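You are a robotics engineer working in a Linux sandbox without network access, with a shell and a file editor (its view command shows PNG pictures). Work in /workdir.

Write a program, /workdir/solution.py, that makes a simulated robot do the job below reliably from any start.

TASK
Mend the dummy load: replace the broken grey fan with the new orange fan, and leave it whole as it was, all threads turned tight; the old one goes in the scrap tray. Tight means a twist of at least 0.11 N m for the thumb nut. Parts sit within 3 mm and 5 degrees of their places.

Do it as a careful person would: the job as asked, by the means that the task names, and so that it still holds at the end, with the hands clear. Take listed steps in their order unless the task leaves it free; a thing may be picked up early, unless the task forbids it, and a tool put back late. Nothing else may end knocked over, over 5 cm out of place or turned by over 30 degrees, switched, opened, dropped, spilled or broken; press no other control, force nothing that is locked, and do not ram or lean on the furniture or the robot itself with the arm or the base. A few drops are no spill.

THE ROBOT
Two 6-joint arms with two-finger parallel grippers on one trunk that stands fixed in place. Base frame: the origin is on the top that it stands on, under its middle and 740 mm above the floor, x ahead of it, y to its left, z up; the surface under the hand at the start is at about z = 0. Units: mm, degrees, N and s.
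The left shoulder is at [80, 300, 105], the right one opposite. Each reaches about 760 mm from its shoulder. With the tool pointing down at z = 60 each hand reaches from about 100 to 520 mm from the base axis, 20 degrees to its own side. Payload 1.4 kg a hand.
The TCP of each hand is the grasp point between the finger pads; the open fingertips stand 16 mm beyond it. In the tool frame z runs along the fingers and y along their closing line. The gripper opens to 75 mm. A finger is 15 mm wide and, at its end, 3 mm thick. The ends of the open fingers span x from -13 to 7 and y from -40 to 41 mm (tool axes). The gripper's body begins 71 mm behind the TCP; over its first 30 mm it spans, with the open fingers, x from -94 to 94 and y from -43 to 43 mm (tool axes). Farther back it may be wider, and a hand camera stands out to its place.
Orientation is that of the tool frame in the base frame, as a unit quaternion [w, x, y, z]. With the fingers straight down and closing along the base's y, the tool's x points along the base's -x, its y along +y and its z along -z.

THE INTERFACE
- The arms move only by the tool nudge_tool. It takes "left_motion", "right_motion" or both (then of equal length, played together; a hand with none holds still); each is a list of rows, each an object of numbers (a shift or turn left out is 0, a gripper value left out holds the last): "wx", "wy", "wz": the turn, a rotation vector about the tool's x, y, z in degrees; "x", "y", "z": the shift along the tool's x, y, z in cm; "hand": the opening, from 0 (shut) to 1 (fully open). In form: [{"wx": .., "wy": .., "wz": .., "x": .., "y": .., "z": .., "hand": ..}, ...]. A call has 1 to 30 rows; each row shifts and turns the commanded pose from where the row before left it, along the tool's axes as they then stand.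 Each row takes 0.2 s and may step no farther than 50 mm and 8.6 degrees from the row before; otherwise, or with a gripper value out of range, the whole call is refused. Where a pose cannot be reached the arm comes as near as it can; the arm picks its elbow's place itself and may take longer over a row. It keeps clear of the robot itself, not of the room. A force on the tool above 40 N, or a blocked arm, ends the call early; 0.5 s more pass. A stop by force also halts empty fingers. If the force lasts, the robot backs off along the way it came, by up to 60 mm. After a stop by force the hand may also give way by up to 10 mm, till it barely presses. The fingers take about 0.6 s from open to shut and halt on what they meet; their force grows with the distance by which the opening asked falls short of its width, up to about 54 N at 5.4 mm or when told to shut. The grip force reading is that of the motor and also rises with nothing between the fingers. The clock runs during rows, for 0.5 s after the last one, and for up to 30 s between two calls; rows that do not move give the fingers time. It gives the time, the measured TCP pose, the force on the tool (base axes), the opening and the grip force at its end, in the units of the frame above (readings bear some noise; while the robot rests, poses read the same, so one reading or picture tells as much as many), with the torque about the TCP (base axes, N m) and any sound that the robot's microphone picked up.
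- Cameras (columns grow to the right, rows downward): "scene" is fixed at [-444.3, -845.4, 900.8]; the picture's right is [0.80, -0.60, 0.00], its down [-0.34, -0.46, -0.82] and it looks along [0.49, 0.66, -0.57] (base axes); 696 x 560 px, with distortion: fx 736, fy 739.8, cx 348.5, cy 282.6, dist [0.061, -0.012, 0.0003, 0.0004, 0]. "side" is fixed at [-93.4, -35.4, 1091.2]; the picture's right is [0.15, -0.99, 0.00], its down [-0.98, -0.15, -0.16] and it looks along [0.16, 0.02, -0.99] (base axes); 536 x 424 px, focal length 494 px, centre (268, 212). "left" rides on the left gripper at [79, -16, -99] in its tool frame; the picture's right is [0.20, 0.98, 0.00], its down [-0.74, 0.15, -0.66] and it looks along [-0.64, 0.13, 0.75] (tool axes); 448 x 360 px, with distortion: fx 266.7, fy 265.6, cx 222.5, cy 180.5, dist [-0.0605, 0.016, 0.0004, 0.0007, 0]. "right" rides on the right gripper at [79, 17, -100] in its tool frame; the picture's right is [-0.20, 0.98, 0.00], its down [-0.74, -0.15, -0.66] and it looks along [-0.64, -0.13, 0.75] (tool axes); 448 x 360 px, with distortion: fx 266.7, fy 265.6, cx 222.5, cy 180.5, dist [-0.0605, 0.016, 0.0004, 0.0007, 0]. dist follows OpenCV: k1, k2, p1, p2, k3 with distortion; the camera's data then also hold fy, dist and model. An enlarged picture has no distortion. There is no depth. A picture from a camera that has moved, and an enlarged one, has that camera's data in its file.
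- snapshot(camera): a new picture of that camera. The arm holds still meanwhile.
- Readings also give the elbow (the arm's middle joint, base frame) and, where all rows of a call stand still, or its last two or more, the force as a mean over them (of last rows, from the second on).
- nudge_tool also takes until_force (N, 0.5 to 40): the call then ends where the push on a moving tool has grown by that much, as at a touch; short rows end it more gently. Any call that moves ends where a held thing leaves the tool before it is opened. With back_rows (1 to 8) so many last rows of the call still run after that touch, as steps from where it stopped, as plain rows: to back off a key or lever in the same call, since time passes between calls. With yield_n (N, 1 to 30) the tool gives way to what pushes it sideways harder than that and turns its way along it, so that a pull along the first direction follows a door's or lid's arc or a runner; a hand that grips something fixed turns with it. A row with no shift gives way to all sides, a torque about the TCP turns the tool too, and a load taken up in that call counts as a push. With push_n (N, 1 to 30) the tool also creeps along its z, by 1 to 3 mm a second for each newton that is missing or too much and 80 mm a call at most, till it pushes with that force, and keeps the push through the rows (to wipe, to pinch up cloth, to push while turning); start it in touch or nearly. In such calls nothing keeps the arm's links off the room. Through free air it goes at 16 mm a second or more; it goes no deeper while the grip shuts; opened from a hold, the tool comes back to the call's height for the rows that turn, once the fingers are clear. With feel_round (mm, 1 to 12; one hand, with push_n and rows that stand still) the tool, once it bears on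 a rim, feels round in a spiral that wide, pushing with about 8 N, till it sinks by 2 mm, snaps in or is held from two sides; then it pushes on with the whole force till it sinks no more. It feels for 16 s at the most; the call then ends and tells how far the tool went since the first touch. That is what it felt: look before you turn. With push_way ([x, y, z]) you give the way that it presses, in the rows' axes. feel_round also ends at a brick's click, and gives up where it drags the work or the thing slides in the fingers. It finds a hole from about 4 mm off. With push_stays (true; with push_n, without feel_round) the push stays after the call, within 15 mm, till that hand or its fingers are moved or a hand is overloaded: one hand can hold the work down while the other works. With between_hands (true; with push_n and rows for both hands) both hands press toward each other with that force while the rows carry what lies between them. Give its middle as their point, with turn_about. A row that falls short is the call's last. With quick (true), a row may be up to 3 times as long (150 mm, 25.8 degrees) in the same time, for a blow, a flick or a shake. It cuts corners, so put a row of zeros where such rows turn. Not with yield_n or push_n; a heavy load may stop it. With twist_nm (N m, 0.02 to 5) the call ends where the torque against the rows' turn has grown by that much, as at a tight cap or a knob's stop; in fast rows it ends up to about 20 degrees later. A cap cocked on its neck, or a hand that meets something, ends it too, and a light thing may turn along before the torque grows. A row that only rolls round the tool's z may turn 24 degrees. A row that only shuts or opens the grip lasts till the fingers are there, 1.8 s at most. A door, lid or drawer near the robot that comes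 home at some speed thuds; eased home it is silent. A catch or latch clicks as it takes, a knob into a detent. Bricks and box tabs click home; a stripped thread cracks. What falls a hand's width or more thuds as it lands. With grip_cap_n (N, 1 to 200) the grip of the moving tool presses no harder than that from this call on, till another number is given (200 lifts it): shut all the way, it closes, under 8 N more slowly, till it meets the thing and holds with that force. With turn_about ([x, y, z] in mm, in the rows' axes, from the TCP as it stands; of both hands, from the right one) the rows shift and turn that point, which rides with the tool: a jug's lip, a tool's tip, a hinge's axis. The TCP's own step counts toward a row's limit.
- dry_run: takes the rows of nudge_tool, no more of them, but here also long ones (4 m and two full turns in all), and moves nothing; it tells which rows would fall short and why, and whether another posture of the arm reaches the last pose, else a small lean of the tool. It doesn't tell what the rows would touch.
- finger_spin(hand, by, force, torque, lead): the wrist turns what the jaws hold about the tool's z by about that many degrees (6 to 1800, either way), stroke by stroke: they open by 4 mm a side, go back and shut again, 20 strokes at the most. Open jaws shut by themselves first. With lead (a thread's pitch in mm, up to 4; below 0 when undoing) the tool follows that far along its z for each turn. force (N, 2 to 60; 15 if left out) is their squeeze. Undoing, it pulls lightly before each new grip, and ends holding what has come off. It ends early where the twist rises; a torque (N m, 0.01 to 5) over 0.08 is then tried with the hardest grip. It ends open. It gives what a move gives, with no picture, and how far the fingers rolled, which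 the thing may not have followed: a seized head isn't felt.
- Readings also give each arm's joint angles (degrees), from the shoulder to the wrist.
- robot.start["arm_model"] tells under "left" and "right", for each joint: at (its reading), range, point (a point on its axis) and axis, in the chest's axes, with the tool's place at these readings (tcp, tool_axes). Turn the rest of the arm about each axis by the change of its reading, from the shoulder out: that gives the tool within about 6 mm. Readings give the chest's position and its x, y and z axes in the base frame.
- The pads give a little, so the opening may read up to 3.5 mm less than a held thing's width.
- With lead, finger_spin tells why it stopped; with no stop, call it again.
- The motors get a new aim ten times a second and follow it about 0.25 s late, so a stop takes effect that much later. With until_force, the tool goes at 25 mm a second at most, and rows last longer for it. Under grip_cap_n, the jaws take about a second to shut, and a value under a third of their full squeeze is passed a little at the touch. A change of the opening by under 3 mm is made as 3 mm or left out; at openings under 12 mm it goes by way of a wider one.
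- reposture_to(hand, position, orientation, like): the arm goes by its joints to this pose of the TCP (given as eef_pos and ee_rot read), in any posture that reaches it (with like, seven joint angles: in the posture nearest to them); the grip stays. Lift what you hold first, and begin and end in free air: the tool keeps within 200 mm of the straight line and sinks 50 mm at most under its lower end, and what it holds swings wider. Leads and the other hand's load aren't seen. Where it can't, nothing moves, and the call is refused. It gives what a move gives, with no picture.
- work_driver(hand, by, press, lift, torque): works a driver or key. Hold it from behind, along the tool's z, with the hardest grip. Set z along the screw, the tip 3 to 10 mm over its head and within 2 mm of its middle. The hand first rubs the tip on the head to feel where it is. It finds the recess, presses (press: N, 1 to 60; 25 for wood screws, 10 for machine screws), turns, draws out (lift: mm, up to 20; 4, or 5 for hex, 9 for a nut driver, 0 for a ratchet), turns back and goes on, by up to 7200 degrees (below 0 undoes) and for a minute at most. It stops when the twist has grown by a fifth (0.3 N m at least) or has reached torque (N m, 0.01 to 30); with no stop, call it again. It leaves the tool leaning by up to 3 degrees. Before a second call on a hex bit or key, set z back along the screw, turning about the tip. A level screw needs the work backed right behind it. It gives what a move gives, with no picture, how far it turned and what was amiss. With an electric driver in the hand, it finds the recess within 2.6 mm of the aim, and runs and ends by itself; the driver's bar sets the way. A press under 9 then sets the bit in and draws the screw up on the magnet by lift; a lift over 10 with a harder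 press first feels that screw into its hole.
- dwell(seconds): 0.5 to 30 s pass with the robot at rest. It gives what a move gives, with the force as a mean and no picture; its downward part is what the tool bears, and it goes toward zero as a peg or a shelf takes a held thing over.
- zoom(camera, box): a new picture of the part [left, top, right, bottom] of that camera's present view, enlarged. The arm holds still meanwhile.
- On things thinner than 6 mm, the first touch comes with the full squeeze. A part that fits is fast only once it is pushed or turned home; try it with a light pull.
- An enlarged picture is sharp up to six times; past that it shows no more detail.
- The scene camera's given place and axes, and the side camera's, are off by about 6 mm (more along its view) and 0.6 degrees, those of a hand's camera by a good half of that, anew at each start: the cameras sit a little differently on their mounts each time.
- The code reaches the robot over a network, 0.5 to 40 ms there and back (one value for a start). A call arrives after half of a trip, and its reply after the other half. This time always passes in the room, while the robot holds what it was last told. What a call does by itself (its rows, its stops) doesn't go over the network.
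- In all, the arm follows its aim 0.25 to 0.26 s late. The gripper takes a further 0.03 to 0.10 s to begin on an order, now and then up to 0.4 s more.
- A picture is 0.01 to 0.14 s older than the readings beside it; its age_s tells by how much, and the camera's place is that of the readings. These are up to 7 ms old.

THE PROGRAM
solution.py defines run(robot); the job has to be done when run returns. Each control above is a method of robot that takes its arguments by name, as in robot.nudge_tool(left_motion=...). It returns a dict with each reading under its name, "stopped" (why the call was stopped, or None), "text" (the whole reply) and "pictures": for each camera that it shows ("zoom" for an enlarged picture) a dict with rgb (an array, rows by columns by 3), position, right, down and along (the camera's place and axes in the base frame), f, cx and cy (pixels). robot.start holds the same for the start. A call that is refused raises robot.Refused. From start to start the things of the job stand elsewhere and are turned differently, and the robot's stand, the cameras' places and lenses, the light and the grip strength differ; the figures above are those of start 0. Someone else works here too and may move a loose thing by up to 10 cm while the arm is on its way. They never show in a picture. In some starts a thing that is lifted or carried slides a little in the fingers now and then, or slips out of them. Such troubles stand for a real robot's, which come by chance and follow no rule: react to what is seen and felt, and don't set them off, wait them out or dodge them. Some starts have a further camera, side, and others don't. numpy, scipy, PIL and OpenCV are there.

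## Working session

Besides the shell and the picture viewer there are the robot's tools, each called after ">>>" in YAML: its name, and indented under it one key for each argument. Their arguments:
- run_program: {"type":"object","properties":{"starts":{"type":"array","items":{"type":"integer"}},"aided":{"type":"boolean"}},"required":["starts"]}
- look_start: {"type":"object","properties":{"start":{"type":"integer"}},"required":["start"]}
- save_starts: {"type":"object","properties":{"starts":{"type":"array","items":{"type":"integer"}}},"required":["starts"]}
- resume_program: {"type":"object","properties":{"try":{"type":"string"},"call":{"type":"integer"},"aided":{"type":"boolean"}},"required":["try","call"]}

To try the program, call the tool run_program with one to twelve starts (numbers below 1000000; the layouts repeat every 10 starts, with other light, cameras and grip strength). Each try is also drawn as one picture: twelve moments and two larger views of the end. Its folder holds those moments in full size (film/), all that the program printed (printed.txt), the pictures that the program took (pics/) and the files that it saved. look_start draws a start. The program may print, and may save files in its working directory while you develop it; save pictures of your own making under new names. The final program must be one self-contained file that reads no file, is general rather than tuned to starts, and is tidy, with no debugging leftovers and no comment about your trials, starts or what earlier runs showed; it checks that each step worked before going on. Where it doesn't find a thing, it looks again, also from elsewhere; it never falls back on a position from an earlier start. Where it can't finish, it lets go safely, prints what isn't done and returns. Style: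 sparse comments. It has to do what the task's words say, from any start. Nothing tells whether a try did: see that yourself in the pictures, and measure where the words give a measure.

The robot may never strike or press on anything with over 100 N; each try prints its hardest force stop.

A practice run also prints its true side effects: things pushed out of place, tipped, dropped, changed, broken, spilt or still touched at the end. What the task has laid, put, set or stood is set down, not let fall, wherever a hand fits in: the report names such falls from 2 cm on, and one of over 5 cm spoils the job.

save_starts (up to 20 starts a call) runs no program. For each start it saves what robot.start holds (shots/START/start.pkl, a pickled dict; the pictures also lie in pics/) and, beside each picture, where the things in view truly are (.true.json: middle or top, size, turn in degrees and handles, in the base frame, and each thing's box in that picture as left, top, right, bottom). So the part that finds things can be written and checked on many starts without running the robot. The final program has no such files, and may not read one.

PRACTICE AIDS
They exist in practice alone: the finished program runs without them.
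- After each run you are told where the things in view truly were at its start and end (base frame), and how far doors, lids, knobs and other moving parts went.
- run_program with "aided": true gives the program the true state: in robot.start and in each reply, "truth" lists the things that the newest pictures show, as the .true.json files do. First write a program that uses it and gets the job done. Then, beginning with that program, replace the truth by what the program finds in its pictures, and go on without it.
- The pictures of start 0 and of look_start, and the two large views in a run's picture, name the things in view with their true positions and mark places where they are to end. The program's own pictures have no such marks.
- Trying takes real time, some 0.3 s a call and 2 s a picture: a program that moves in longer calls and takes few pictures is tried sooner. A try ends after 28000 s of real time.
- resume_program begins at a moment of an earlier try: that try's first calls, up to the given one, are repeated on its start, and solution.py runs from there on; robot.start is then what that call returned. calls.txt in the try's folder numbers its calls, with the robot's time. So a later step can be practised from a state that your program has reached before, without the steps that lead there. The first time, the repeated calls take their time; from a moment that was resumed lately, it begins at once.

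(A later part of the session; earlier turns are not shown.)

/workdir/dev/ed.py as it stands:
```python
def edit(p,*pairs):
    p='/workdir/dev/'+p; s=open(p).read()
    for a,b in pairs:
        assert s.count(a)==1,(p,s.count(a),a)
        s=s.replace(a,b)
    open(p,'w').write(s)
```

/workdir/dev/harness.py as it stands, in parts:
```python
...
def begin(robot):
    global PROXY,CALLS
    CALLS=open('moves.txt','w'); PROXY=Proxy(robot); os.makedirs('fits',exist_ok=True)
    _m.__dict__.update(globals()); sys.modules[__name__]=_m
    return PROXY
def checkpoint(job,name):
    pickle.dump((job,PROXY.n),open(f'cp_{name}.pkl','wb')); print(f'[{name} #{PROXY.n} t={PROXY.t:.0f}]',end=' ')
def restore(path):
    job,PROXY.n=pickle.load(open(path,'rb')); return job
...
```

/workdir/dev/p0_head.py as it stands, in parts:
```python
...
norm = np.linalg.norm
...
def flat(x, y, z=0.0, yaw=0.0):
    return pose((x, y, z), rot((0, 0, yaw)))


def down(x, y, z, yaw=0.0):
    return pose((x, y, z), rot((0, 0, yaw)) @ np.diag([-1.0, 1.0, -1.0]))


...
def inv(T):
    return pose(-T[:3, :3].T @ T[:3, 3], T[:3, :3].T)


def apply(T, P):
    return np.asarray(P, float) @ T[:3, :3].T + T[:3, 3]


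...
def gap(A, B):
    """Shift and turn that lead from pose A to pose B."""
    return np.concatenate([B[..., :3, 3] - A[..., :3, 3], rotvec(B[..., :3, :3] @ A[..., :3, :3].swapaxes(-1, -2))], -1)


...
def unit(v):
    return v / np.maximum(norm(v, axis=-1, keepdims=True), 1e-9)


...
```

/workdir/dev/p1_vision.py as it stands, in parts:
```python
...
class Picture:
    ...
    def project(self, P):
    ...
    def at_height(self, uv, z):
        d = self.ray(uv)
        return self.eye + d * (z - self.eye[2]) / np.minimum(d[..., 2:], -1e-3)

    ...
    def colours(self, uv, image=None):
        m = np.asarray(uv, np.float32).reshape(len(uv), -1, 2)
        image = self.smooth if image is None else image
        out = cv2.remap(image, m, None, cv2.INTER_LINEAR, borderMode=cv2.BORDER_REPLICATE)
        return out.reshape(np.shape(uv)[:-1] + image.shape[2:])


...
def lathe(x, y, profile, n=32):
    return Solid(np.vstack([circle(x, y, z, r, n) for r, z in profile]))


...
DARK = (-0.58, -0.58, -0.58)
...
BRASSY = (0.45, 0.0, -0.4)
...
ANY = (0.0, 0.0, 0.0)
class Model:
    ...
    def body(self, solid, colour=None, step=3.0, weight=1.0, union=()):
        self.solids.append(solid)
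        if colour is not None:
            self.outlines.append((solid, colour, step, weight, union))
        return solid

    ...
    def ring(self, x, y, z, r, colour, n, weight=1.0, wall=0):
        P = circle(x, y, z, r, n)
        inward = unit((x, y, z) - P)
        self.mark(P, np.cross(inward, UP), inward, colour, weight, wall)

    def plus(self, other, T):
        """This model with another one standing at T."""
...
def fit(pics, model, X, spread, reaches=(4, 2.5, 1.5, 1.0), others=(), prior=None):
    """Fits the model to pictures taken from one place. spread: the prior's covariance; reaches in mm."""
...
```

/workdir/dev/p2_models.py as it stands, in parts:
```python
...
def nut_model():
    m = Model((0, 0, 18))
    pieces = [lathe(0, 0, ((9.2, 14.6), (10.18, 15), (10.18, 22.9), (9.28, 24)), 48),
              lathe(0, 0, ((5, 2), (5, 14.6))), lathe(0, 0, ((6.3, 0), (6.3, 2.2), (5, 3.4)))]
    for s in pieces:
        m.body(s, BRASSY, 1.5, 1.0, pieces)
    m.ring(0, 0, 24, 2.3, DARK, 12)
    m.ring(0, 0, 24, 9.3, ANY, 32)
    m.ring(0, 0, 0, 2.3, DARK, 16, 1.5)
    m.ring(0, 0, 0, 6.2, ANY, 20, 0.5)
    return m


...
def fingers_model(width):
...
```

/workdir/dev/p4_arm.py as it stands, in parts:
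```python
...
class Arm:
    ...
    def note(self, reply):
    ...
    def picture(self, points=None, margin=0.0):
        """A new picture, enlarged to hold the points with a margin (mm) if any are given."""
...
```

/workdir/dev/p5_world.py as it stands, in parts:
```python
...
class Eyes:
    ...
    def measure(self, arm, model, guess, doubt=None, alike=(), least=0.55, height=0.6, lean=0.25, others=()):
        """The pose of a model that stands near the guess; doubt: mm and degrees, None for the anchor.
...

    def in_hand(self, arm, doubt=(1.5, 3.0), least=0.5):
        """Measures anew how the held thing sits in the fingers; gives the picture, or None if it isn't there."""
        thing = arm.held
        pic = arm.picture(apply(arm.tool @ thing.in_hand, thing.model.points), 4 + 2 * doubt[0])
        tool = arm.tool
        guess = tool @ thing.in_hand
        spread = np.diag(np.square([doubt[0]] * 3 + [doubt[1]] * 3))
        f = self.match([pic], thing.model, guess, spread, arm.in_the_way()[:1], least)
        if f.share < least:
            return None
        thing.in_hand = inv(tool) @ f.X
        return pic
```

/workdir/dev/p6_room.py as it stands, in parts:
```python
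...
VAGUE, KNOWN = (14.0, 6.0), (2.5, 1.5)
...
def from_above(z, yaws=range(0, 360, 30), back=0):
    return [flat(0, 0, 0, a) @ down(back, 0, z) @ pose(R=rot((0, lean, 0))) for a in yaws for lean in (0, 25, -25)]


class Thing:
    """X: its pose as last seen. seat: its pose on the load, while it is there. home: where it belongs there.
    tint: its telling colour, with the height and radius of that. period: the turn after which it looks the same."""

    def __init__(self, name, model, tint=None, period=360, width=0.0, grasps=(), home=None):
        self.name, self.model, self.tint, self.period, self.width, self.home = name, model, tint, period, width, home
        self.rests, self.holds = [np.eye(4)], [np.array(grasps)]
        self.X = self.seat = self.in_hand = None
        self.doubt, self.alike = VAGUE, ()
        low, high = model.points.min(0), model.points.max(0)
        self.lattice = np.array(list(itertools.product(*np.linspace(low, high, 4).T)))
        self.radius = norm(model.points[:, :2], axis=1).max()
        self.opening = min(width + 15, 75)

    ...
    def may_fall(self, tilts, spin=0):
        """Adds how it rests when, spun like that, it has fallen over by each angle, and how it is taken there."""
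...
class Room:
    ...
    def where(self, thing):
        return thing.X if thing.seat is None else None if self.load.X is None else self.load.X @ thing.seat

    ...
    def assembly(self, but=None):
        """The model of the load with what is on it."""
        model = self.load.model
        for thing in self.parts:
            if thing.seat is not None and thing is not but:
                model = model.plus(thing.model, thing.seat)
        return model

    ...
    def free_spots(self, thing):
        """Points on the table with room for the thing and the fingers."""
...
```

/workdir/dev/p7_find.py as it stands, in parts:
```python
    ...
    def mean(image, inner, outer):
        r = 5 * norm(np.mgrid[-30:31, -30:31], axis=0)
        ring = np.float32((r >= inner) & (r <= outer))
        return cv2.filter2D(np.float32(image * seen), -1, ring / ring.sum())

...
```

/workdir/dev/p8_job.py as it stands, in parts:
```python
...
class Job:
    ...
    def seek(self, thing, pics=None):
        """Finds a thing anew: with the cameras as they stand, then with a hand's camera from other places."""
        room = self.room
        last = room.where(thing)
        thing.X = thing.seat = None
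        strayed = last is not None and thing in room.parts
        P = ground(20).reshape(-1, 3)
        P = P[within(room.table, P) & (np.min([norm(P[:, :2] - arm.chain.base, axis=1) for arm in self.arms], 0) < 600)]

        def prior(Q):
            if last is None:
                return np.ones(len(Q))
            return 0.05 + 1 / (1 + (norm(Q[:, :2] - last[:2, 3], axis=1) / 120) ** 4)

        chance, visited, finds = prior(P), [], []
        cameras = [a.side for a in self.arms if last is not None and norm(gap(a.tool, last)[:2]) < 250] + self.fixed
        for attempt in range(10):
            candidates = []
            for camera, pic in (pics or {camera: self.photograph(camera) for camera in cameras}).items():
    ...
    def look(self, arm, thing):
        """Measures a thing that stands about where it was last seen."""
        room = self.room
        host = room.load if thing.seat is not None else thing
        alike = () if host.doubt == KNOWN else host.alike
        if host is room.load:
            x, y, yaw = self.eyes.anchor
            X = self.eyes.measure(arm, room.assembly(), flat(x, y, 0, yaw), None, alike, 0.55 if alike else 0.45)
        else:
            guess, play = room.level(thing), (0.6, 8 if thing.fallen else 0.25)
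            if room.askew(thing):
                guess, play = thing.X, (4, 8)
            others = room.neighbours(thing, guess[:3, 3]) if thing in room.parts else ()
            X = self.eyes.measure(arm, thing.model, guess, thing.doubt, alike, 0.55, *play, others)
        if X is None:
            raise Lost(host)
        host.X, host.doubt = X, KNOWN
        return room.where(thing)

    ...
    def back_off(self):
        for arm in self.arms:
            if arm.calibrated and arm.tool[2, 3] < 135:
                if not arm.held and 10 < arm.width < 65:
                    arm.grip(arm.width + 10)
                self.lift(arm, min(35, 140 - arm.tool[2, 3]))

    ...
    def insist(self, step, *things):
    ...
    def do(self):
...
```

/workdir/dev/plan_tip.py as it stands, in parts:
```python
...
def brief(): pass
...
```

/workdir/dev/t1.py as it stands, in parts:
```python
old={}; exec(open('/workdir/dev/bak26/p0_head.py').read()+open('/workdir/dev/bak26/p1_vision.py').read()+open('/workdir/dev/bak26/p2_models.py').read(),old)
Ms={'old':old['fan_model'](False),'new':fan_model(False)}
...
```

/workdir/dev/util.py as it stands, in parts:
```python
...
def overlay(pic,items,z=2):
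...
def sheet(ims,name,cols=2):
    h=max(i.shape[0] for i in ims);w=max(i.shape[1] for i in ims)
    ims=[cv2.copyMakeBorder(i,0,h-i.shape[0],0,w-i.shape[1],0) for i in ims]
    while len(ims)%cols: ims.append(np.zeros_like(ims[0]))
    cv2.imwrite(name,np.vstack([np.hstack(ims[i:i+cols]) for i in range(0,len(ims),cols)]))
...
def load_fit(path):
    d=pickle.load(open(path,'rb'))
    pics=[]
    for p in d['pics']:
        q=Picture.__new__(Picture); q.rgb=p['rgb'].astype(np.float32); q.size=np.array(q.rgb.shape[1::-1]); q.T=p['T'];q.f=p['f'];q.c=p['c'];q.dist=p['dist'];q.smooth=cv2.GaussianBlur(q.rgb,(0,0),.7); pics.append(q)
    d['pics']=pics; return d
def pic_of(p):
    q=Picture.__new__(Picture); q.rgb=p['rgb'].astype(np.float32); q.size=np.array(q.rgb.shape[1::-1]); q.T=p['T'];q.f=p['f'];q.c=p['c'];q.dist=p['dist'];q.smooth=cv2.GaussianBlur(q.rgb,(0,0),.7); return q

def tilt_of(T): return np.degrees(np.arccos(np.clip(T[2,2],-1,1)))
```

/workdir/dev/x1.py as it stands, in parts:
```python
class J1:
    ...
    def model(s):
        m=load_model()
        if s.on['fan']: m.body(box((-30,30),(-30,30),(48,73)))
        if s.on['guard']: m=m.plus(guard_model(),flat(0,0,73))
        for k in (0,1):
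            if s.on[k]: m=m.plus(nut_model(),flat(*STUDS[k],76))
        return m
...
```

```bash
cd /workdir; cat > dev/t.py <<'EOF'
def load_pic(p):
    d=json.load(open(p+'.json')); d['rgb']=cv2.imread(p+'.png')[:,:,::-1]; return Picture(d)
nut=Thing('n',nut_model(),None,1,20,from_above(30)); nut.may_fall((76,90,180)); M=nut.model
ims=[]
for n in (512,514,518,532,535,538,664,668):
    pic=load_pic(f'/workdir/runs/040_start82/pics/{n}_zoom')
    rgb=pic.smooth; m=(rgb[...,0]>1.5*rgb[...,2]); uv=np.argwhere(m).mean(0)[::-1]
    p=pic.at_height(uv,6); X=flat(*p[:2])@nut.rests[3]
    f=fit([pic],M,X,[3,3,5,8,8,1],(4,3,2,1.5,1)); f=fit([pic],M,f.X,[3,3,5,8,8,1],(1.5,1,1))
    print(n,round(f.share,2),f.count,f.X[:3,3],tilt_of(f.X).round(1))
    ims.append(overlay(pic,[(M,f.X)],2)[60:560,200:700])
sheet(ims,'/workdir/v/n82c.jpg',4)
EOF
dev/mk dev/t.py
```

```text
512 0.68 78 [148.62 188.55  22.72] 177.7
514 0.61 79 [148.95 187.47  24.81] 176.3
518 0.48 78 [147.81 188.69  17.71] 176.6
532 0.6 78 [149.24 187.81  24.06] 176.3
535 0.51 78 [147.97 188.57  18.44] 175.7
538 0.49 78 [147.79 188.41  18.59] 176.3
664 0.59 78 [149.15 188.47  24.36] 176.8
668 0.48 78 [148.7  188.65  23.55] 177.9
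```

View /workdir/v/n82c.jpg

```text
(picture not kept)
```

```bash
cd /workdir; cat > dev/t.py <<'EOF'
def load_pic(p):
    d=json.load(open(p+'.json')); d['rgb']=cv2.imread(p+'.png')[:,:,::-1]; return Picture(d)
def nm(foot,ch,hole,rim):
    m = Model((0, 0, 18))
    pieces = [lathe(0, 0, ((9.2, 14.6), (10.18, 15), (10.18, 22.9), (9.28, 24)), 48),
              lathe(0, 0, ((5, 2), (5, 14.6))), lathe(0, 0, ((6.3, 0), (6.3, 2.2), (5, 3.4)))]
    for s in pieces: m.body(s, BRASSY, 1.5, 1.0, pieces)
    m.ring(0, 0, 24, 2.3, DARK, 12); m.ring(0, 0, 24, 9.3, ANY, 32)
    if hole: m.ring(0, 0, 0, hole, DARK, 16, 1.0)
    if ch: m.ring(0, 0, 0, ch, DARK, 16, 1.5)
    m.ring(0, 0, 0, foot, ANY, 20, 0.5)
    return m
nut=Thing('n',nut_model(),None,1,20,from_above(30)); nut.may_fall((76,90,180))
pics=[load_pic(f'/workdir/runs/040_start82/pics/{n}_zoom') for n in (489,512,514,518,532,535,538,664,668)]
def run(M,show=False):
    out=[];ims=[]
    for pic in pics:
        rgb=pic.smooth; m=(rgb[...,0]>1.5*rgb[...,2]); uv=np.argwhere(m).mean(0)[::-1]
        p=pic.at_height(uv,6); X=flat(*p[:2])@nut.rests[3]
        f=fit([pic],M,X,[3,3,5,8,8,1],(4,3,2,1.5,1)); f=fit([pic],M,f.X,[3,3,5,8,8,1],(1.5,1,1))
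        out.append((f.share,f.X[2,3],tilt_of(f.X))); ims.append(overlay(pic,[(M,f.X)],2)[60:560,200:700])
    if show: sheet(ims[1:],'/workdir/v/n82c.jpg',4)
    return np.array(out)
for a in [(6.2,0,2.3,0),(6.3,2.7,0,0),(6.3,2.85,0,0),(6.45,2.85,0,0),(6.45,3.0,0,0),(6.6,2.85,0,0),(6.45,2.85,2.3,0),(6.3,2.75,2.3,0)]:
    o=run(nm(*a)); print(a,o[:,0],o[:,0].mean().round(2),o[:,1].round(0))
run(nm(6.45,2.85,0,0),True)
EOF
dev/mk dev/t.py
```

```text
(6.2, 0, 2.3, 0) [0.61 0.69 0.63 0.57 0.66 0.55 0.51 0.63 0.48] 0.59 [21. 23. 25. 17. 24. 18. 18. 24. 23.]
(6.3, 2.7, 0, 0) [0.72 0.8  0.69 0.56 0.68 0.58 0.57 0.68 0.56] 0.65 [26. 22. 25. 20. 24. 20. 20. 24. 24.]
(6.3, 2.85, 0, 0) [0.75 0.77 0.71 0.64 0.7  0.6  0.58 0.69 0.6 ] 0.67 [25. 23. 25. 29. 24. 28. 19. 25. 25.]
(6.45, 2.85, 0, 0) [0.77 0.79 0.76 0.64 0.77 0.63 0.63 0.75 0.66] 0.71 [23. 23. 25. 27. 25. 27. 21. 25. 25.]
(6.45, 3.0, 0, 0) [0.77 0.77 0.84 0.66 0.85 0.67 0.67 0.84 0.73] 0.76 [21. 23. 25. 24. 24. 25. 21. 24. 25.]
(6.6, 2.85, 0, 0) [0.76 0.82 0.77 0.58 0.77 0.58 0.64 0.76 0.65] 0.7 [21. 23. 25. 24. 24. 24. 21. 24. 25.]
(6.45, 2.85, 2.3, 0) [0.71 0.73 0.73 0.61 0.72 0.62 0.62 0.68 0.64] 0.67 [23. 23. 25. 27. 25. 27. 27. 25. 25.]
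(6.3, 2.75, 2.3, 0) [0.67 0.71 0.6  0.51 0.62 0.56 0.52 0.6  0.52] 0.59 [25. 22. 25. 20. 24. 29. 20. 25. 24.]
```

View /workdir/v/n82c.jpg

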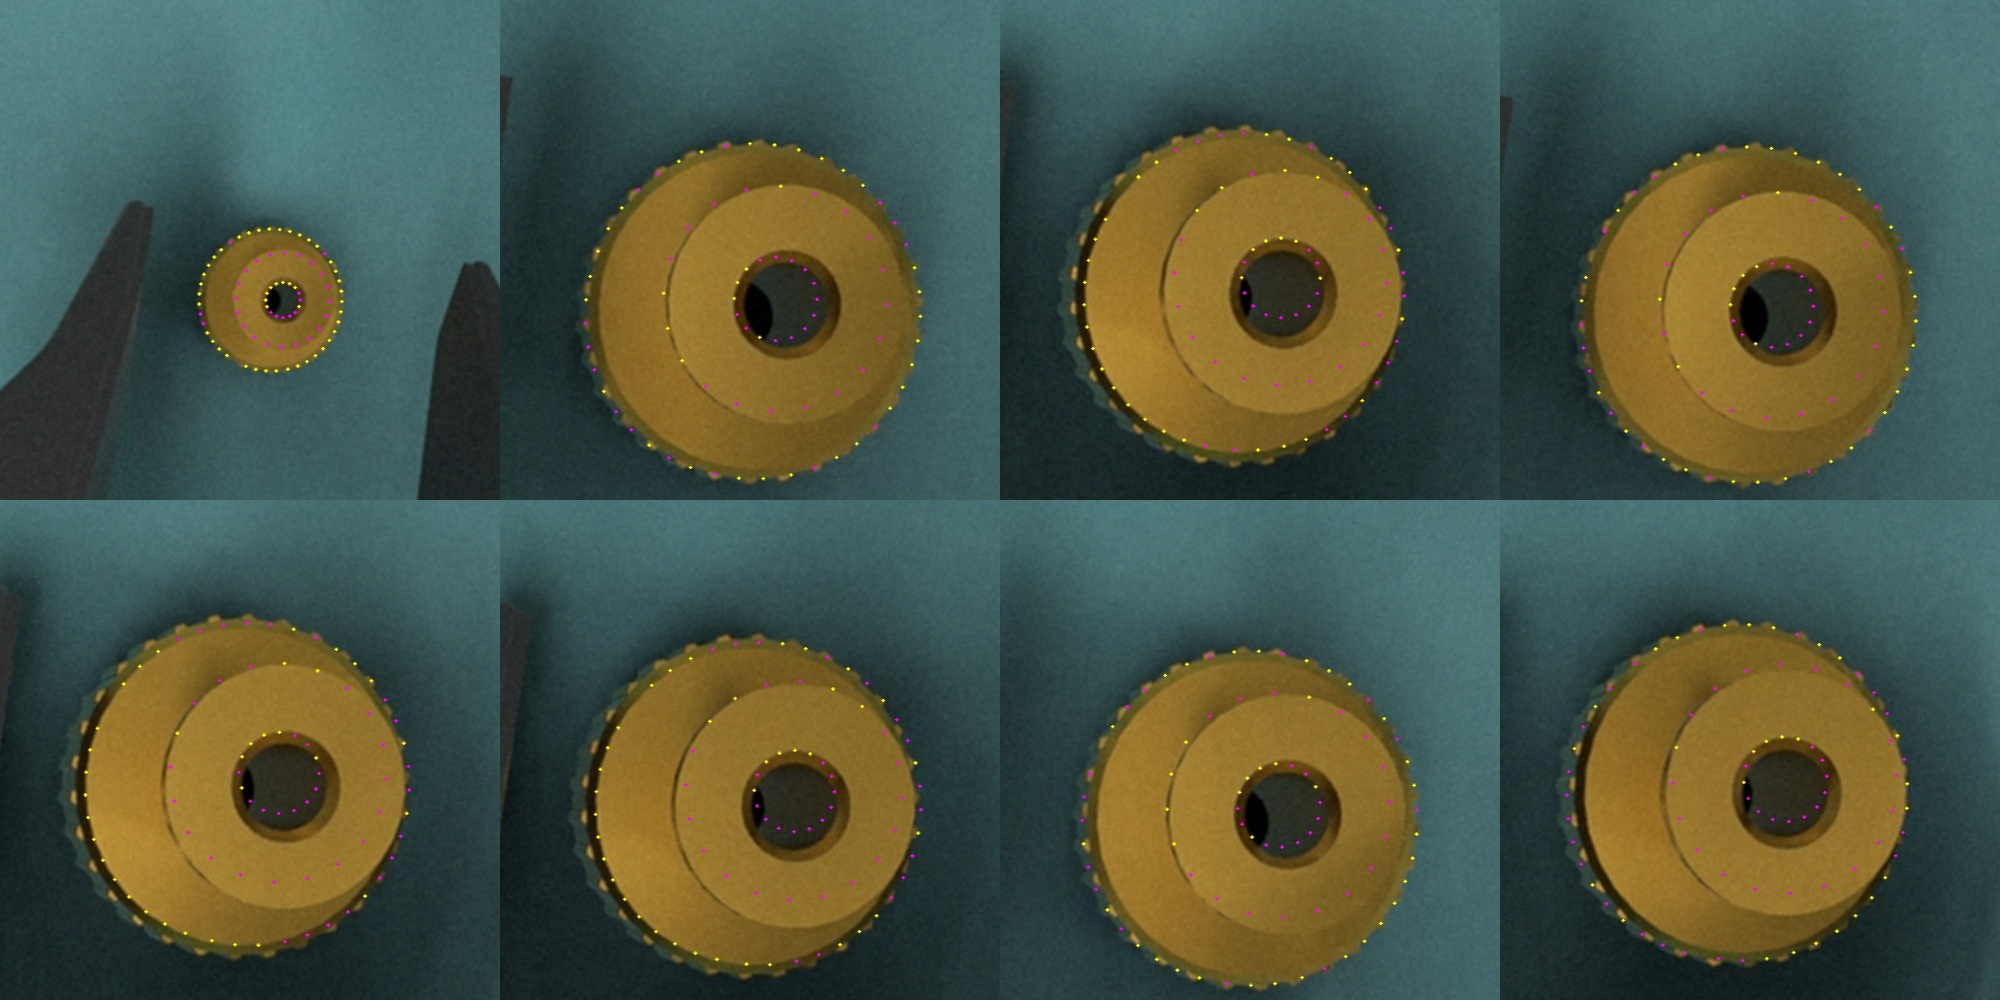

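```bash
cd /workdir; cat > dev/t.py <<'EOF'
import os
def load_pic(p):
    d=json.load(open(p+'.json')); d['rgb']=cv2.imread(p+'.png')[:,:,::-1]; return Picture(d)
def nm(foot,ch,rim,w=1.5):
    m = Model((0, 0, 18))
    pieces = [lathe(0, 0, ((9.2, 14.6), (10.18, 15), (10.18, 22.9), (9.28, 24)), 48),
              lathe(0, 0, ((5, 2), (5, 14.6))), lathe(0, 0, ((6.3, 0), (6.3, 2.2), (5, 3.4)))]
    for s in pieces: m.body(s, BRASSY, 1.5, 1.0, pieces)
    m.ring(0, 0, 24, 2.3, DARK, 12); m.ring(0, 0, 24, 9.3, ANY, 32)
    m.ring(0, 0, 0, ch, DARK, 16, w)
    m.ring(0, 0, 0, foot, ANY, 20, 0.5)
    if rim: m.ring(0,0,14.7,rim,ANY,24,0.5)
    return m
nut=Thing('n',nut_model(),None,1,20,from_above(30)); nut.may_fall((76,90,180)); M0=nut.model
if not os.path.exists('v/under.pkl'):
    L=[]
    for f in sorted(glob.glob('/workdir/runs/0[23]*/fits/*.pkl')):
        if '/038_' in f or '/039_' in f: continue
        d=pickle.load(open(f,'rb')); X=d['X']; p=d['pics'][0]
        if X[2,2]>0.5 or d['share']<0.4 or unit(p['T'][:3,3]-X[:3,3])@X[:3,2]>-0.2: continue
        pic=pic_of(p); c=pic.colours(pic.project(apply(X,[(0,4,0),(4,0,0),(0,-4,0)])))
        if fit([pic],M0,X,[.3]*6,(1,)).share>0.4: L.append(f)
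    pickle.dump(L,open('v/under.pkl','wb'))
L=pickle.load(open('v/under.pkl','rb')); print(len(L),len({f.split('/')[3] for f in L}))
D=[load_fit(f) for f in L]
for n in (514,518,532,535,538,664,668):
    pic=load_pic(f'/workdir/runs/040_start82/pics/{n}_zoom'); m=(pic.smooth[...,0]>1.5*pic.smooth[...,2]); X=flat(*pic.at_height(np.argwhere(m).mean(0)[::-1],6)[:2])@nut.rests[3]
    D.append(dict(pics=[pic],X=X,guess=X,spread=[2,2,2,8,8,1],tool=None))
for a in [(6.2,2.3,0),(6.45,2.85,0),(6.45,3.0,0),(6.5,3.1,0),(6.45,3.0,9.4),(6.45,3.0,9.7),(6.45,3.0,0,1)]:
    M=nm(*a); s=np.array([fit(d['pics'],M,d['X'],d['spread'],(3,2,1.5,1,1),[(fingers_model(35),d['tool'])] if d['tool'] is not None else (),d['guess']).share for d in D])
    print(a,np.percentile(s[:-7],[0,5,25,50,75]),s[-7:])
EOF
dev/mk dev/t.py
```

```text
61 3
(6.2, 2.3, 0) [0.43 0.47 0.55 0.7  0.75] [0.57 0.52 0.59 0.51 0.52 0.58 0.48]
(6.45, 2.85, 0) [0.46 0.56 0.67 0.73 0.78] [0.75 0.61 0.76 0.66 0.66 0.74 0.64]
(6.45, 3.0, 0) [0.45 0.64 0.71 0.76 0.78] [0.84 0.72 0.85 0.75 0.75 0.84 0.72]
(6.5, 3.1, 0) [0.44 0.61 0.68 0.73 0.77] [0.81 0.66 0.82 0.71 0.7  0.8  0.7 ]
(6.45, 3.0, 9.4) [0.43 0.62 0.68 0.73 0.75] [0.78 0.71 0.79 0.71 0.73 0.78 0.72]
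(6.45, 3.0, 9.7) [0.44 0.61 0.68 0.72 0.76] [0.79 0.69 0.79 0.72 0.72 0.78 0.71]
(6.45, 3.0, 0, 1) [0.47 0.62 0.71 0.75 0.81] [0.82 0.69 0.83 0.72 0.72 0.81 0.69]
```

```bash
cd /workdir/dev; python3 - <<'EOF'
from ed import edit
edit('p2_models.py',
("    m.ring(0, 0, 0, 2.3, DARK, 16, 1.5)\n    m.ring(0, 0, 0, 6.2, ANY, 20, 0.5)\n","    m.ring(0, 0, 0, 3.0, DARK, 16, 1.5)\n    m.ring(0, 0, 0, 6.45, ANY, 20, 0.5)\n"))
edit('p6_room.py',
("""    tint: its telling colour, with the height and radius of that. period: the turn after which it looks the same.\"\"\"""",
 """    tint: its telling colour, with the height and radius of that. period: the turn after which it looks the same.
    least: the share of its edges that a picture has to show.\"\"\""""),
("        self.doubt, self.alike = VAGUE, ()\n","        self.doubt, self.alike, self.least = VAGUE, (), 0.55\n"))
edit('p5_world.py',
("    def in_hand(self, arm, doubt=(1.5, 3.0), least=0.5):","    def in_hand(self, arm, doubt=(1.5, 3.0)):"),
("        thing = arm.held\n        pic = arm.picture(apply(arm.tool @ thing.in_hand","        thing, least = arm.held, min(arm.held.least, 0.5)\n        pic = arm.picture(apply(arm.tool @ thing.in_hand"))
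edit('p8_job.py',
("            X = self.eyes.measure(arm, room.assembly(), flat(x, y, 0, yaw), None, alike, 0.55 if alike else 0.45)\n",
 "            least = host.least if alike else host.least - 0.1\n            X = self.eyes.measure(arm, room.assembly(), flat(x, y, 0, yaw), None, alike, least)\n"),
("guess, thing.doubt, alike, 0.55, *play, others)","guess, thing.doubt, alike, thing.least, *play, others)"),
("""                        thing.seat = None
        self.seek(thing)
""","""                        thing.seat = None
        last = room.where(thing)
        self.seek(thing)
        # If it was there all along, it shows poorly in this light.
        if last is not None and norm(gap(last, thing.X)[:2]) < 12 + (thing is room.load) * 8:
            thing.least = max(thing.least - 0.04, 0.43)
"""))
EOF
cat x7.py; cd /workdir; dev/build dev/x7.py
```

```text
def run(robot,resume=None,first=0):
    W=time.time(); robot=begin(robot)
    j=restore(resume) if resume else Job(robot)
    if first:
        steps=Job.steps; Job.steps=lambda s:steps(s)[first:]
    j.do(); print(f'wall {time.time()-W:.0f} cpu {time.process_time():.0f}')
```

```bash
cd /workdir/dev; python3 - <<'EOF'
from ed import edit
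edit('p8_job.py',("< 12 + (thing is room.load) * 8:","< 15:"))
EOF
cd /workdir; cat > dev/x14.py <<'EOF'
_look=Job.look
def look(s,arm,thing):
    try: return _look(s,arm,thing)
    except Lost: print('believed',s.room.where(thing)[:3,3].round()); raise
Job.look=look
def run(robot):
    W=time.time(); robot=begin(robot); j=Job(robot); j.do(); print(f'wall {time.time()-W:.0f} cpu {time.process_time():.0f}')
EOF
dev/build dev/x14.py
```

```text
(no output)
```

>>> run_program:
  starts: [82]
  aided: true

```text
start 82: the program ran to its end; ended at 757 s after 535 calls; force stops 0; side effects: none; picture: runs/041_start82/film.png
truly, at the start (base frame, mm): dummy load middle [190.0, 20.0, 41.0], turned 137.0 degrees; new orange fan middle [233.0, 248.0, 13.0], turned 10.0 degrees; white fan guard middle [190.0, 20.0, 81.0], turned 137.0 degrees; thumb nut middle [225.0, 21.0, 88.0], turned 137.0 degrees; thumb nut middle [155.0, 18.0, 88.0], turned 137.0 degrees; broken grey fan middle [192.0, 22.0, 61.0], turned 137.0 degrees; scrap tray top [277.0, -204.0, 4.0], turned 87.0 degrees; scrap tray middle [277.0, -204.0, 14.0], turned 87.0 degrees
truly, at the end (base frame, mm): dummy load middle [190.0, 20.0, 41.0], turned 137.0 degrees; new orange fan middle [192.0, 23.0, 61.0], turned 137.0 degrees; white fan guard middle [190.0, 20.0, 80.0], turned 137.0 degrees; thumb nut middle [225.0, 21.0, 88.0], turned -91.0 degrees; thumb nut middle [155.0, 18.0, 88.0], turned -74.0 degrees; broken grey fan middle [290.0, -206.0, 17.0], turned 87.0 degrees; scrap tray top [277.0, -204.0, 4.0], turned 87.0 degrees; scrap tray middle [277.0, -204.0, 14.0], turned 87.0 degrees
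[0 #3 t=0] [1 #77 t=140] [2 #148 t=260] [3 #172 t=289] [4 #197 t=317] [5 #232 t=356] [6 #282 t=399] #396 tight [-0.49 -0.23  1.39  0.02 -0.11 -0.02]
[7 #396 t=559] #529 tight [-0.37  0.19  0.11 -0.04  0.12 -0.08]
[8 #529 t=743] Done: the orange fan is in, the guard and the nuts are back on, the grey fan is in the tray.
wall 2017 cpu 35
```

```bash
cd /workdir; ls runs/040_start82/film; grep -n "^#42[0-9] \|^#39[5-9] \|^#40[0-2] " runs/041_start82/moves.txt | cut -c1-170; grep "done" runs/041_start82/moves.txt | cut -c1-330 | sed -n '3p;8p'
```

```text
00_0s.png
01_38s.png
02_89s.png
03_128s.png
04_212s.png
05_301s.png
06_439s.png
07_606s.png
08_689s.png
09_766s.png
10_876s.png
11_960s.png
588:#397 t=565.7 nudge_tool left rows=29 {} p=[234.7, 146.7, 70.3] q=[39.2, 3.6, 0.0, 113.7, 64.1, 89.6, 9.2] F=[-0.7, -0.2, 0.4] M=[0.0, 0.05, -0.05] w=34.9 g=0.2 {}
591:#399 t=567.0 nudge_tool left rows=3 {} p=[235.3, 145.4, 53.8] q=[39.2, 4.9, 0.0, 116.2, 60.4, 89.4, 9.4] F=[-0.7, -0.4, 1.9] M=[0.03, -0.01, -0.02] w=34.9 g=0.0 {}
594:#401 t=568.4 nudge_tool left rows=4 {} p=[234.0, 144.3, 29.8] q=[39.6, 6.7, 0.0, 120.1, 54.8, 89.4, 9.4] F=[0.1, 0.5, 1.3] M=[0.02, -0.05, 0.0] w=34.9 g=0.1 {}
625:#420 t=592.2 nudge_tool left rows=2 {} p=[230.4, 26.6, 107.6] q=[64.6, 7.5, 0.0, 100.3, 73.2, 88.8, -114.7] F=[0.6, -1.7, 1.6] M=[0.08, 0.04, -0.06] w=19.5 g=21.2 {}
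626:#421 t=592.9 reposture_to left rows=0 {} p=[230.0, 26.4, 107.5] q=[64.6, 7.5, 0.0, 100.3, 73.3, 88.8, -114.8] F=[-0.5, -0.9, 0.0] M=[0.06, 0.02, 0.01] w=19.5 g=21.3 {
627:#422 t=593.8 nudge_tool left rows=1 {} p=[229.7, 26.3, 107.4] q=[64.7, 7.5, 0.0, 100.3, 73.3, 88.7, -114.8] F=[0.1, 0.0, -0.3] M=[-0.02, 0.04, 0.01] w=34.6 g=0.0 {}
628:#423 t=597.8 nudge_tool left rows=17 {'quick': True} p=[225.9, 26.0, 108.1] q=[51.0, 7.4, 0.0, 100.6, 73.2, 89.1, 112.7] F=[0.5, 1.0, 1.4] M=[0.02, 0.0, -0.04] w=34.6
635:#426 t=599.5 nudge_tool left rows=1 {'grip_cap_n': 20} p=[226.6, 25.6, 107.9] q=[51.0, 7.4, 0.0, 100.6, 73.0, 89.2, 112.7] F=[1.1, 0.8, 4.6] M=[0.01, 0.02, -0.02] w=1
636:#427 t=602.4 nudge_tool left rows=12 {'quick': True, 'twist_nm': 0.12} p=[228.4, 26.0, 107.4] q=[65.4, 8.0, 0.0, 99.8, 73.4, 89.3, -110.9] F=[1.1, -1.7, 2.0] M=[-0.16
637:#428 t=603.8 nudge_tool left rows=1 {} p=[228.5, 25.8, 107.3] q=[65.3, 7.9, 0.0, 100.0, 73.5, 89.3, -113.1] F=[0.6, -3.5, 1.1] M=[0.03, -0.03, 0.02] w=34.6 g=0.0 {}
638:#429 t=607.7 nudge_tool left rows=17 {'quick': True} p=[225.5, 24.2, 107.5] q=[51.5, 7.9, 0.0, 100.1, 73.5, 89.4, 113.1] F=[0.6, 0.1, 1.3] M=[-0.02, 0.05, -0.03] w=34
  done take off thumb nut 2 dum[190,20,41]y137t0 ora[233,248,13]y10t0 fan[190,20,81]y137t0 thu[234,141,12]y-92t0 thu[292,120,12]y-74t0 gre[193,22,61]y137t0 scr[277,-204,14]y87t0
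  done fit and tighten thumb nut 1 dum[190,20,41]y137t0 ora[192,23,61]y137t0 fan[190,20,80]y137t0 thu[234,141,12]y-92t0 thu[155,18,88]y-74t0 gre[290,-206,17]y87t0 scr[277,-204,14]y87t0
```

```bash
cd /workdir; cat > dev/x15.py <<'EOF'
_tip=Job.tip_up
def tip_up(s,t):
    _tip(s,t); print(f'#{PROXY.n} tipped k{t.fallen}',[(x['centre'],x['tilt']) for x in PROXY.truth if x['name']=='thumb nut' and 'centre' in x])
Job.tip_up=tip_up
def run(robot):
    W=time.time(); robot=begin(robot); print(brief())
    j=restore('/workdir/runs/041_start82/cp_7.pkl')
    for a in j.arms: a.note(robot.start); a.aim=None
    steps=Job.steps; Job.steps=lambda s:steps(s)[8:]
    j.do(); print(f'wall {time.time()-W:.0f} cpu {time.process_time():.0f}')
EOF
dev/build dev/x15.py; python3 -c "
import cv2,numpy as np
a=[cv2.resize(cv2.imread('runs/040_start82/film/'+f)[200:480,260:600],None,fx=2,fy=2,interpolation=cv2.INTER_CUBIC) for f in ('07_606s.png','11_960s.png')]; cv2.imwrite('v/f82.jpg',np.hstack(a))"
```

```text
(no output)
```

View /workdir/v/f82.jpg

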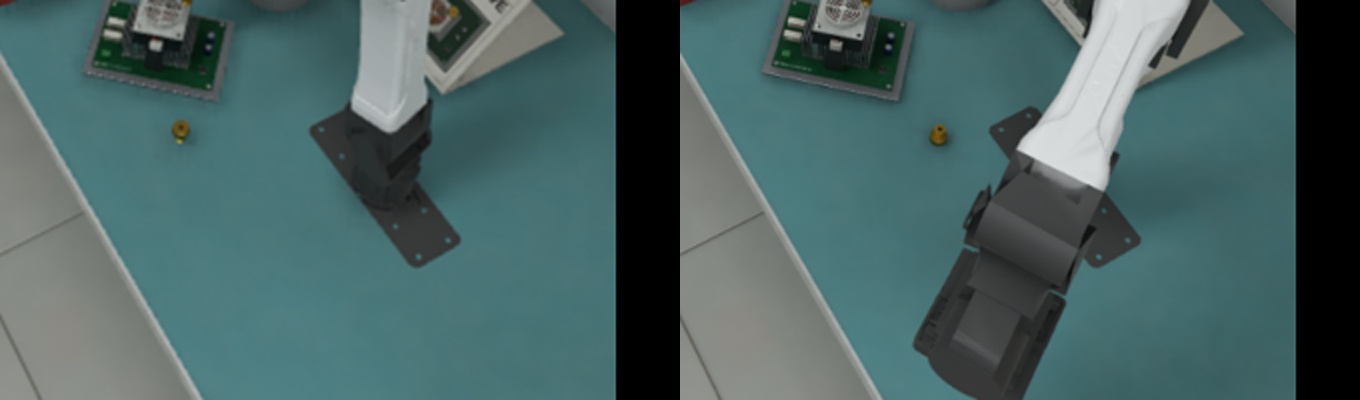

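>>> resume_program:
  try: "040_start82"
  call: 428
  aided: true

```text
start 82: the program ran to its end; ended at 931 s after 243 calls; force stops 0; side effects: none; picture: runs/042_start82/film.png
truly, at the start (base frame, mm): dummy load middle [190.0, 20.0, 41.0], turned 137.0 degrees; new orange fan middle [233.0, 248.0, 13.0], turned 10.0 degrees; white fan guard middle [190.0, 20.0, 81.0], turned 137.0 degrees; thumb nut middle [225.0, 21.0, 88.0], turned 137.0 degrees; thumb nut middle [155.0, 18.0, 88.0], turned 137.0 degrees; broken grey fan middle [192.0, 22.0, 61.0], turned 137.0 degrees; scrap tray top [277.0, -204.0, 4.0], turned 87.0 degrees; scrap tray middle [277.0, -204.0, 14.0], turned 87.0 degrees
truly, at the end (base frame, mm): dummy load middle [190.0, 20.0, 41.0], turned 137.0 degrees; new orange fan middle [192.0, 23.0, 61.0], turned 137.0 degrees; white fan guard middle [190.0, 20.0, 80.0], turned 137.0 degrees; thumb nut middle [225.0, 21.0, 88.0], turned -21.0 degrees; thumb nut middle [155.0, 18.0, 88.0], turned -74.0 degrees; broken grey fan middle [280.0, -191.0, 17.0], turned 26.0 degrees; scrap tray top [277.0, -204.0, 4.0], turned 87.0 degrees; scrap tray middle [277.0, -204.0, 14.0], turned 87.0 degrees
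dum[190,20,41]y137t0 ora[192,23,61]y137t0 fan[190,20,80]y137t0 thu[153,185,12]y178t180 thu[155,18,88]y-74t0 gre[280,-191,17]y26t0 scr[277,-204,14]y87t0
#399 TROUBLE Lost('the thumb nut is not where it was')
#445 tipped k2 [([287.0, 107.0, 10.0], 90), ([155.0, 18.0, 88.0], 0)]
#499 tipped k0 [([296.0, 139.0, 12.0], 0), ([155.0, 18.0, 88.0], 0)]
#635 tight [ 0.08 -0.1   1.32  0.19 -0.07  0.  ]
[0 #635 t=919] Done: the orange fan is in, the guard and the nuts are back on, the grey fan is in the tray.
wall 702 cpu 28
```

```bash
cd /workdir; cat > dev/x13.py <<'EOF'
# turns a thumb nut upside down first, then has it found and fitted
_seek=Job.seek
def nuts(): return [(t['centre'],t['tilt']) for t in PROXY.truth if t['name']=='thumb nut' and 'centre' in t and t['centre'][2]<60]
def seek(s,thing,pics=None):
    _seek(s,thing,pics)
    if pics is None: print(f'#{PROXY.n} found {thing.name} k{thing.fallen} {apply(thing.X,thing.model.centre).round()} truth',nuts(),end=' ')
Job.seek=seek
_tip=Job.tip_up
def tip_up(s,t):
    _tip(s,t); print(f'#{PROXY.n} tipped k{t.fallen}',nuts(),end=' ')
Job.tip_up=tip_up
def run(robot):
    W=time.time(); robot=begin(robot); j=Job(robot); r=j.room; rng=np.random.default_rng(int(robot.start['left_eef_pos'][0]*10))
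    j.insist(j.survey); real=r.nuts[int(rng.integers(2))]; F=down(0,0,24)
    j.insist(j.take_off,real)
    fake=Thing('thumb nut',Model((0,0,6)).plus(real.model,F),real.tint,1,20,from_above(18),real.home); fake.may_fall((104,90,180))
    fake.X,fake.doubt=real.X@inv(F),KNOWN
    def swap(a,b):
        for L in (r.nuts,r.parts,r.things): L[L.index(a)]=b
    swap(real,fake)
    def flip():
        while fake.fallen: j.tip_up(fake)
    j.insist(flip); swap(fake,real); real.X=None
    spots=r.free_spots(real); d=norm(spots-fake.X[:2,3],axis=1); near=spots[(d>45)&(d<100)&(np.min([norm(spots-a.chain.base,axis=1) for a in j.arms],0)<330)]
    real.X=flat(*near[rng.integers(len(near))]); real.doubt=KNOWN
    j.back_off(); j.back_off(); checkpoint(j,'flipped'); print(nuts())
    j.insist(j.mount,real); print(f'\n#{PROXY.n} MOUNTED least {real.least}',[(t['centre'],t['tilt']) for t in PROXY.truth if t['name']=='thumb nut' and 'centre' in t])
    for arm in j.arms: j.insist(j.withdraw,arm)
    print(f'wall {time.time()-W:.0f} cpu {time.process_time():.0f}')
EOF
dev/build dev/x13.py; cat dev/plan_tip.py | sed -n 60,116p
```

```text
    o=s.overhang(arm,p).max()
    if o>15: LOG.append(f'(o{o:.0f})')
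    if c.min()<8: LOG.append(f'(c{c.min():.0f})')
    return p
Room.route=route
def setup(n,rng=None):
    st=start_of(n); j=PJ(R(st)); r=j.room
    for a in j.arms:
        def g(w,f=None,a=a): a.width=w or 20
        a.grip=g
    for t,name in((r.load,'dummy load'),(r.new,'new orange fan'),(r.tray,'scrap tray'),(r.leaflet,'fan leaflet')):
        t.X=true_pose(st,name) if any(x['name']==name for x in st['truth']) else flat(-180,20,0,90)
    r.table=table_outline([Picture(st['pictures'][k]) for k in('scene','side')],np.array([70.,110,110]))
    if rng is not None:
        things=(r.leaflet,r.load,r.new,r.tray); X0={t:t.X for t in things}; tab=r.table.copy()
        mirror=rng.random()<.5
        if mirror:
            tab[:,1]*=-1
            for t in things: X0[t]=flat(X0[t][0,3],-X0[t][1,3],0,180-yaw_of(X0[t]))
        for _ in range(2000):
            G=turned(flat(*rng.uniform(-35,35,2)),(0,0,rng.uniform(-12,12)),X0[r.load][:3,3])
            n2=tab[:,:2]@G[:2,:2].T; r.table=np.c_[n2,tab[:,2]-n2@G[:2,3]]
            for t in things: t.X=None
            for t in things:
                jit,tw={r.leaflet:(30,15),r.load:(25,180),r.new:(50,180),r.tray:(40,40)}[t]
                X=G@X0[t]; X=flat(*(X[:2,3]+rng.uniform(-jit,jit,2)),0,yaw_of(X)+rng.uniform(-tw,tw)); P=apply(X,t.lattice if t is not r.leaflet else t.model.points)
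                if r.distance(P,wary=False).min()<25 or not within(r.table,P,-20).all(): break
                d=min(norm(X[:2,3]-a.chain.base) for a in j.arms)
                if t is not r.leaflet and not 150<d<(470 if t is r.tray else 340): break
                t.X=X
            else: break
        else: raise SystemExit('no layout')
        LOG.append('M' if mirror else '-')
    j.eyes.move_anchor(r.load.X,VAGUE); return j
import traceback
_lg=Job.let_go
def let_go(s,arm):
    t=_lg(s,arm)
    if t.X[2,3]<40:
        k=t.fallen; F=t.X@inv(t.rest); LOG.append(f'[k{k} tilt{tilt_of(F):.0f} z{F[2,3]:.1f} lean{180-tilt_of(arm.tool):.0f}]'); t.X=flat(*F[:2,3],0,yaw_of(F))@t.rest
    return t
Job.let_go=let_go
for seed in [int(a) for a in sys.argv[1:] if a.isdigit()]:
  for n in range(10):
    rng=np.random.default_rng(seed*100+n); j=setup(n); r=j.room; j.choose_main()
    FAN='fan' in sys.argv
    for name,f,thing in j.steps()[1:-4 if FAN else -2]: f(thing)
    nut=r.new if FAN else r.nuts[0]; X0=r.load.X if FAN else nut.X; k=2 if FAN else rng.integers(1,4)
    for _ in range(200):
        nut.X=flat(*(X0[:2,3]+rng.uniform(-70,70,2)*(2 if FAN else 1)),0,rng.uniform(0,360))@nut.rests[k]; P=apply(nut.X,nut.lattice)
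        if r.distance(P,[nut],wary=False).min()>1 and within(r.table,P).all(): break
    LOG.clear(); t=time.time(); LOG.append(f'k{k} at {nut.X[:2,3].round()} gap {r.distance(P,[nut],wary=False).min():.0f}')
    try: j.insist(j.put_on,nut) if FAN else j.insist(j.mount,nut)
    except Trouble as e:
        LOG.append(f'FAIL {e}')
        if VERB: traceback.print_exc()
    print(seed,n,f'{time.time()-t:.0f}s',' '.join(LOG))
```

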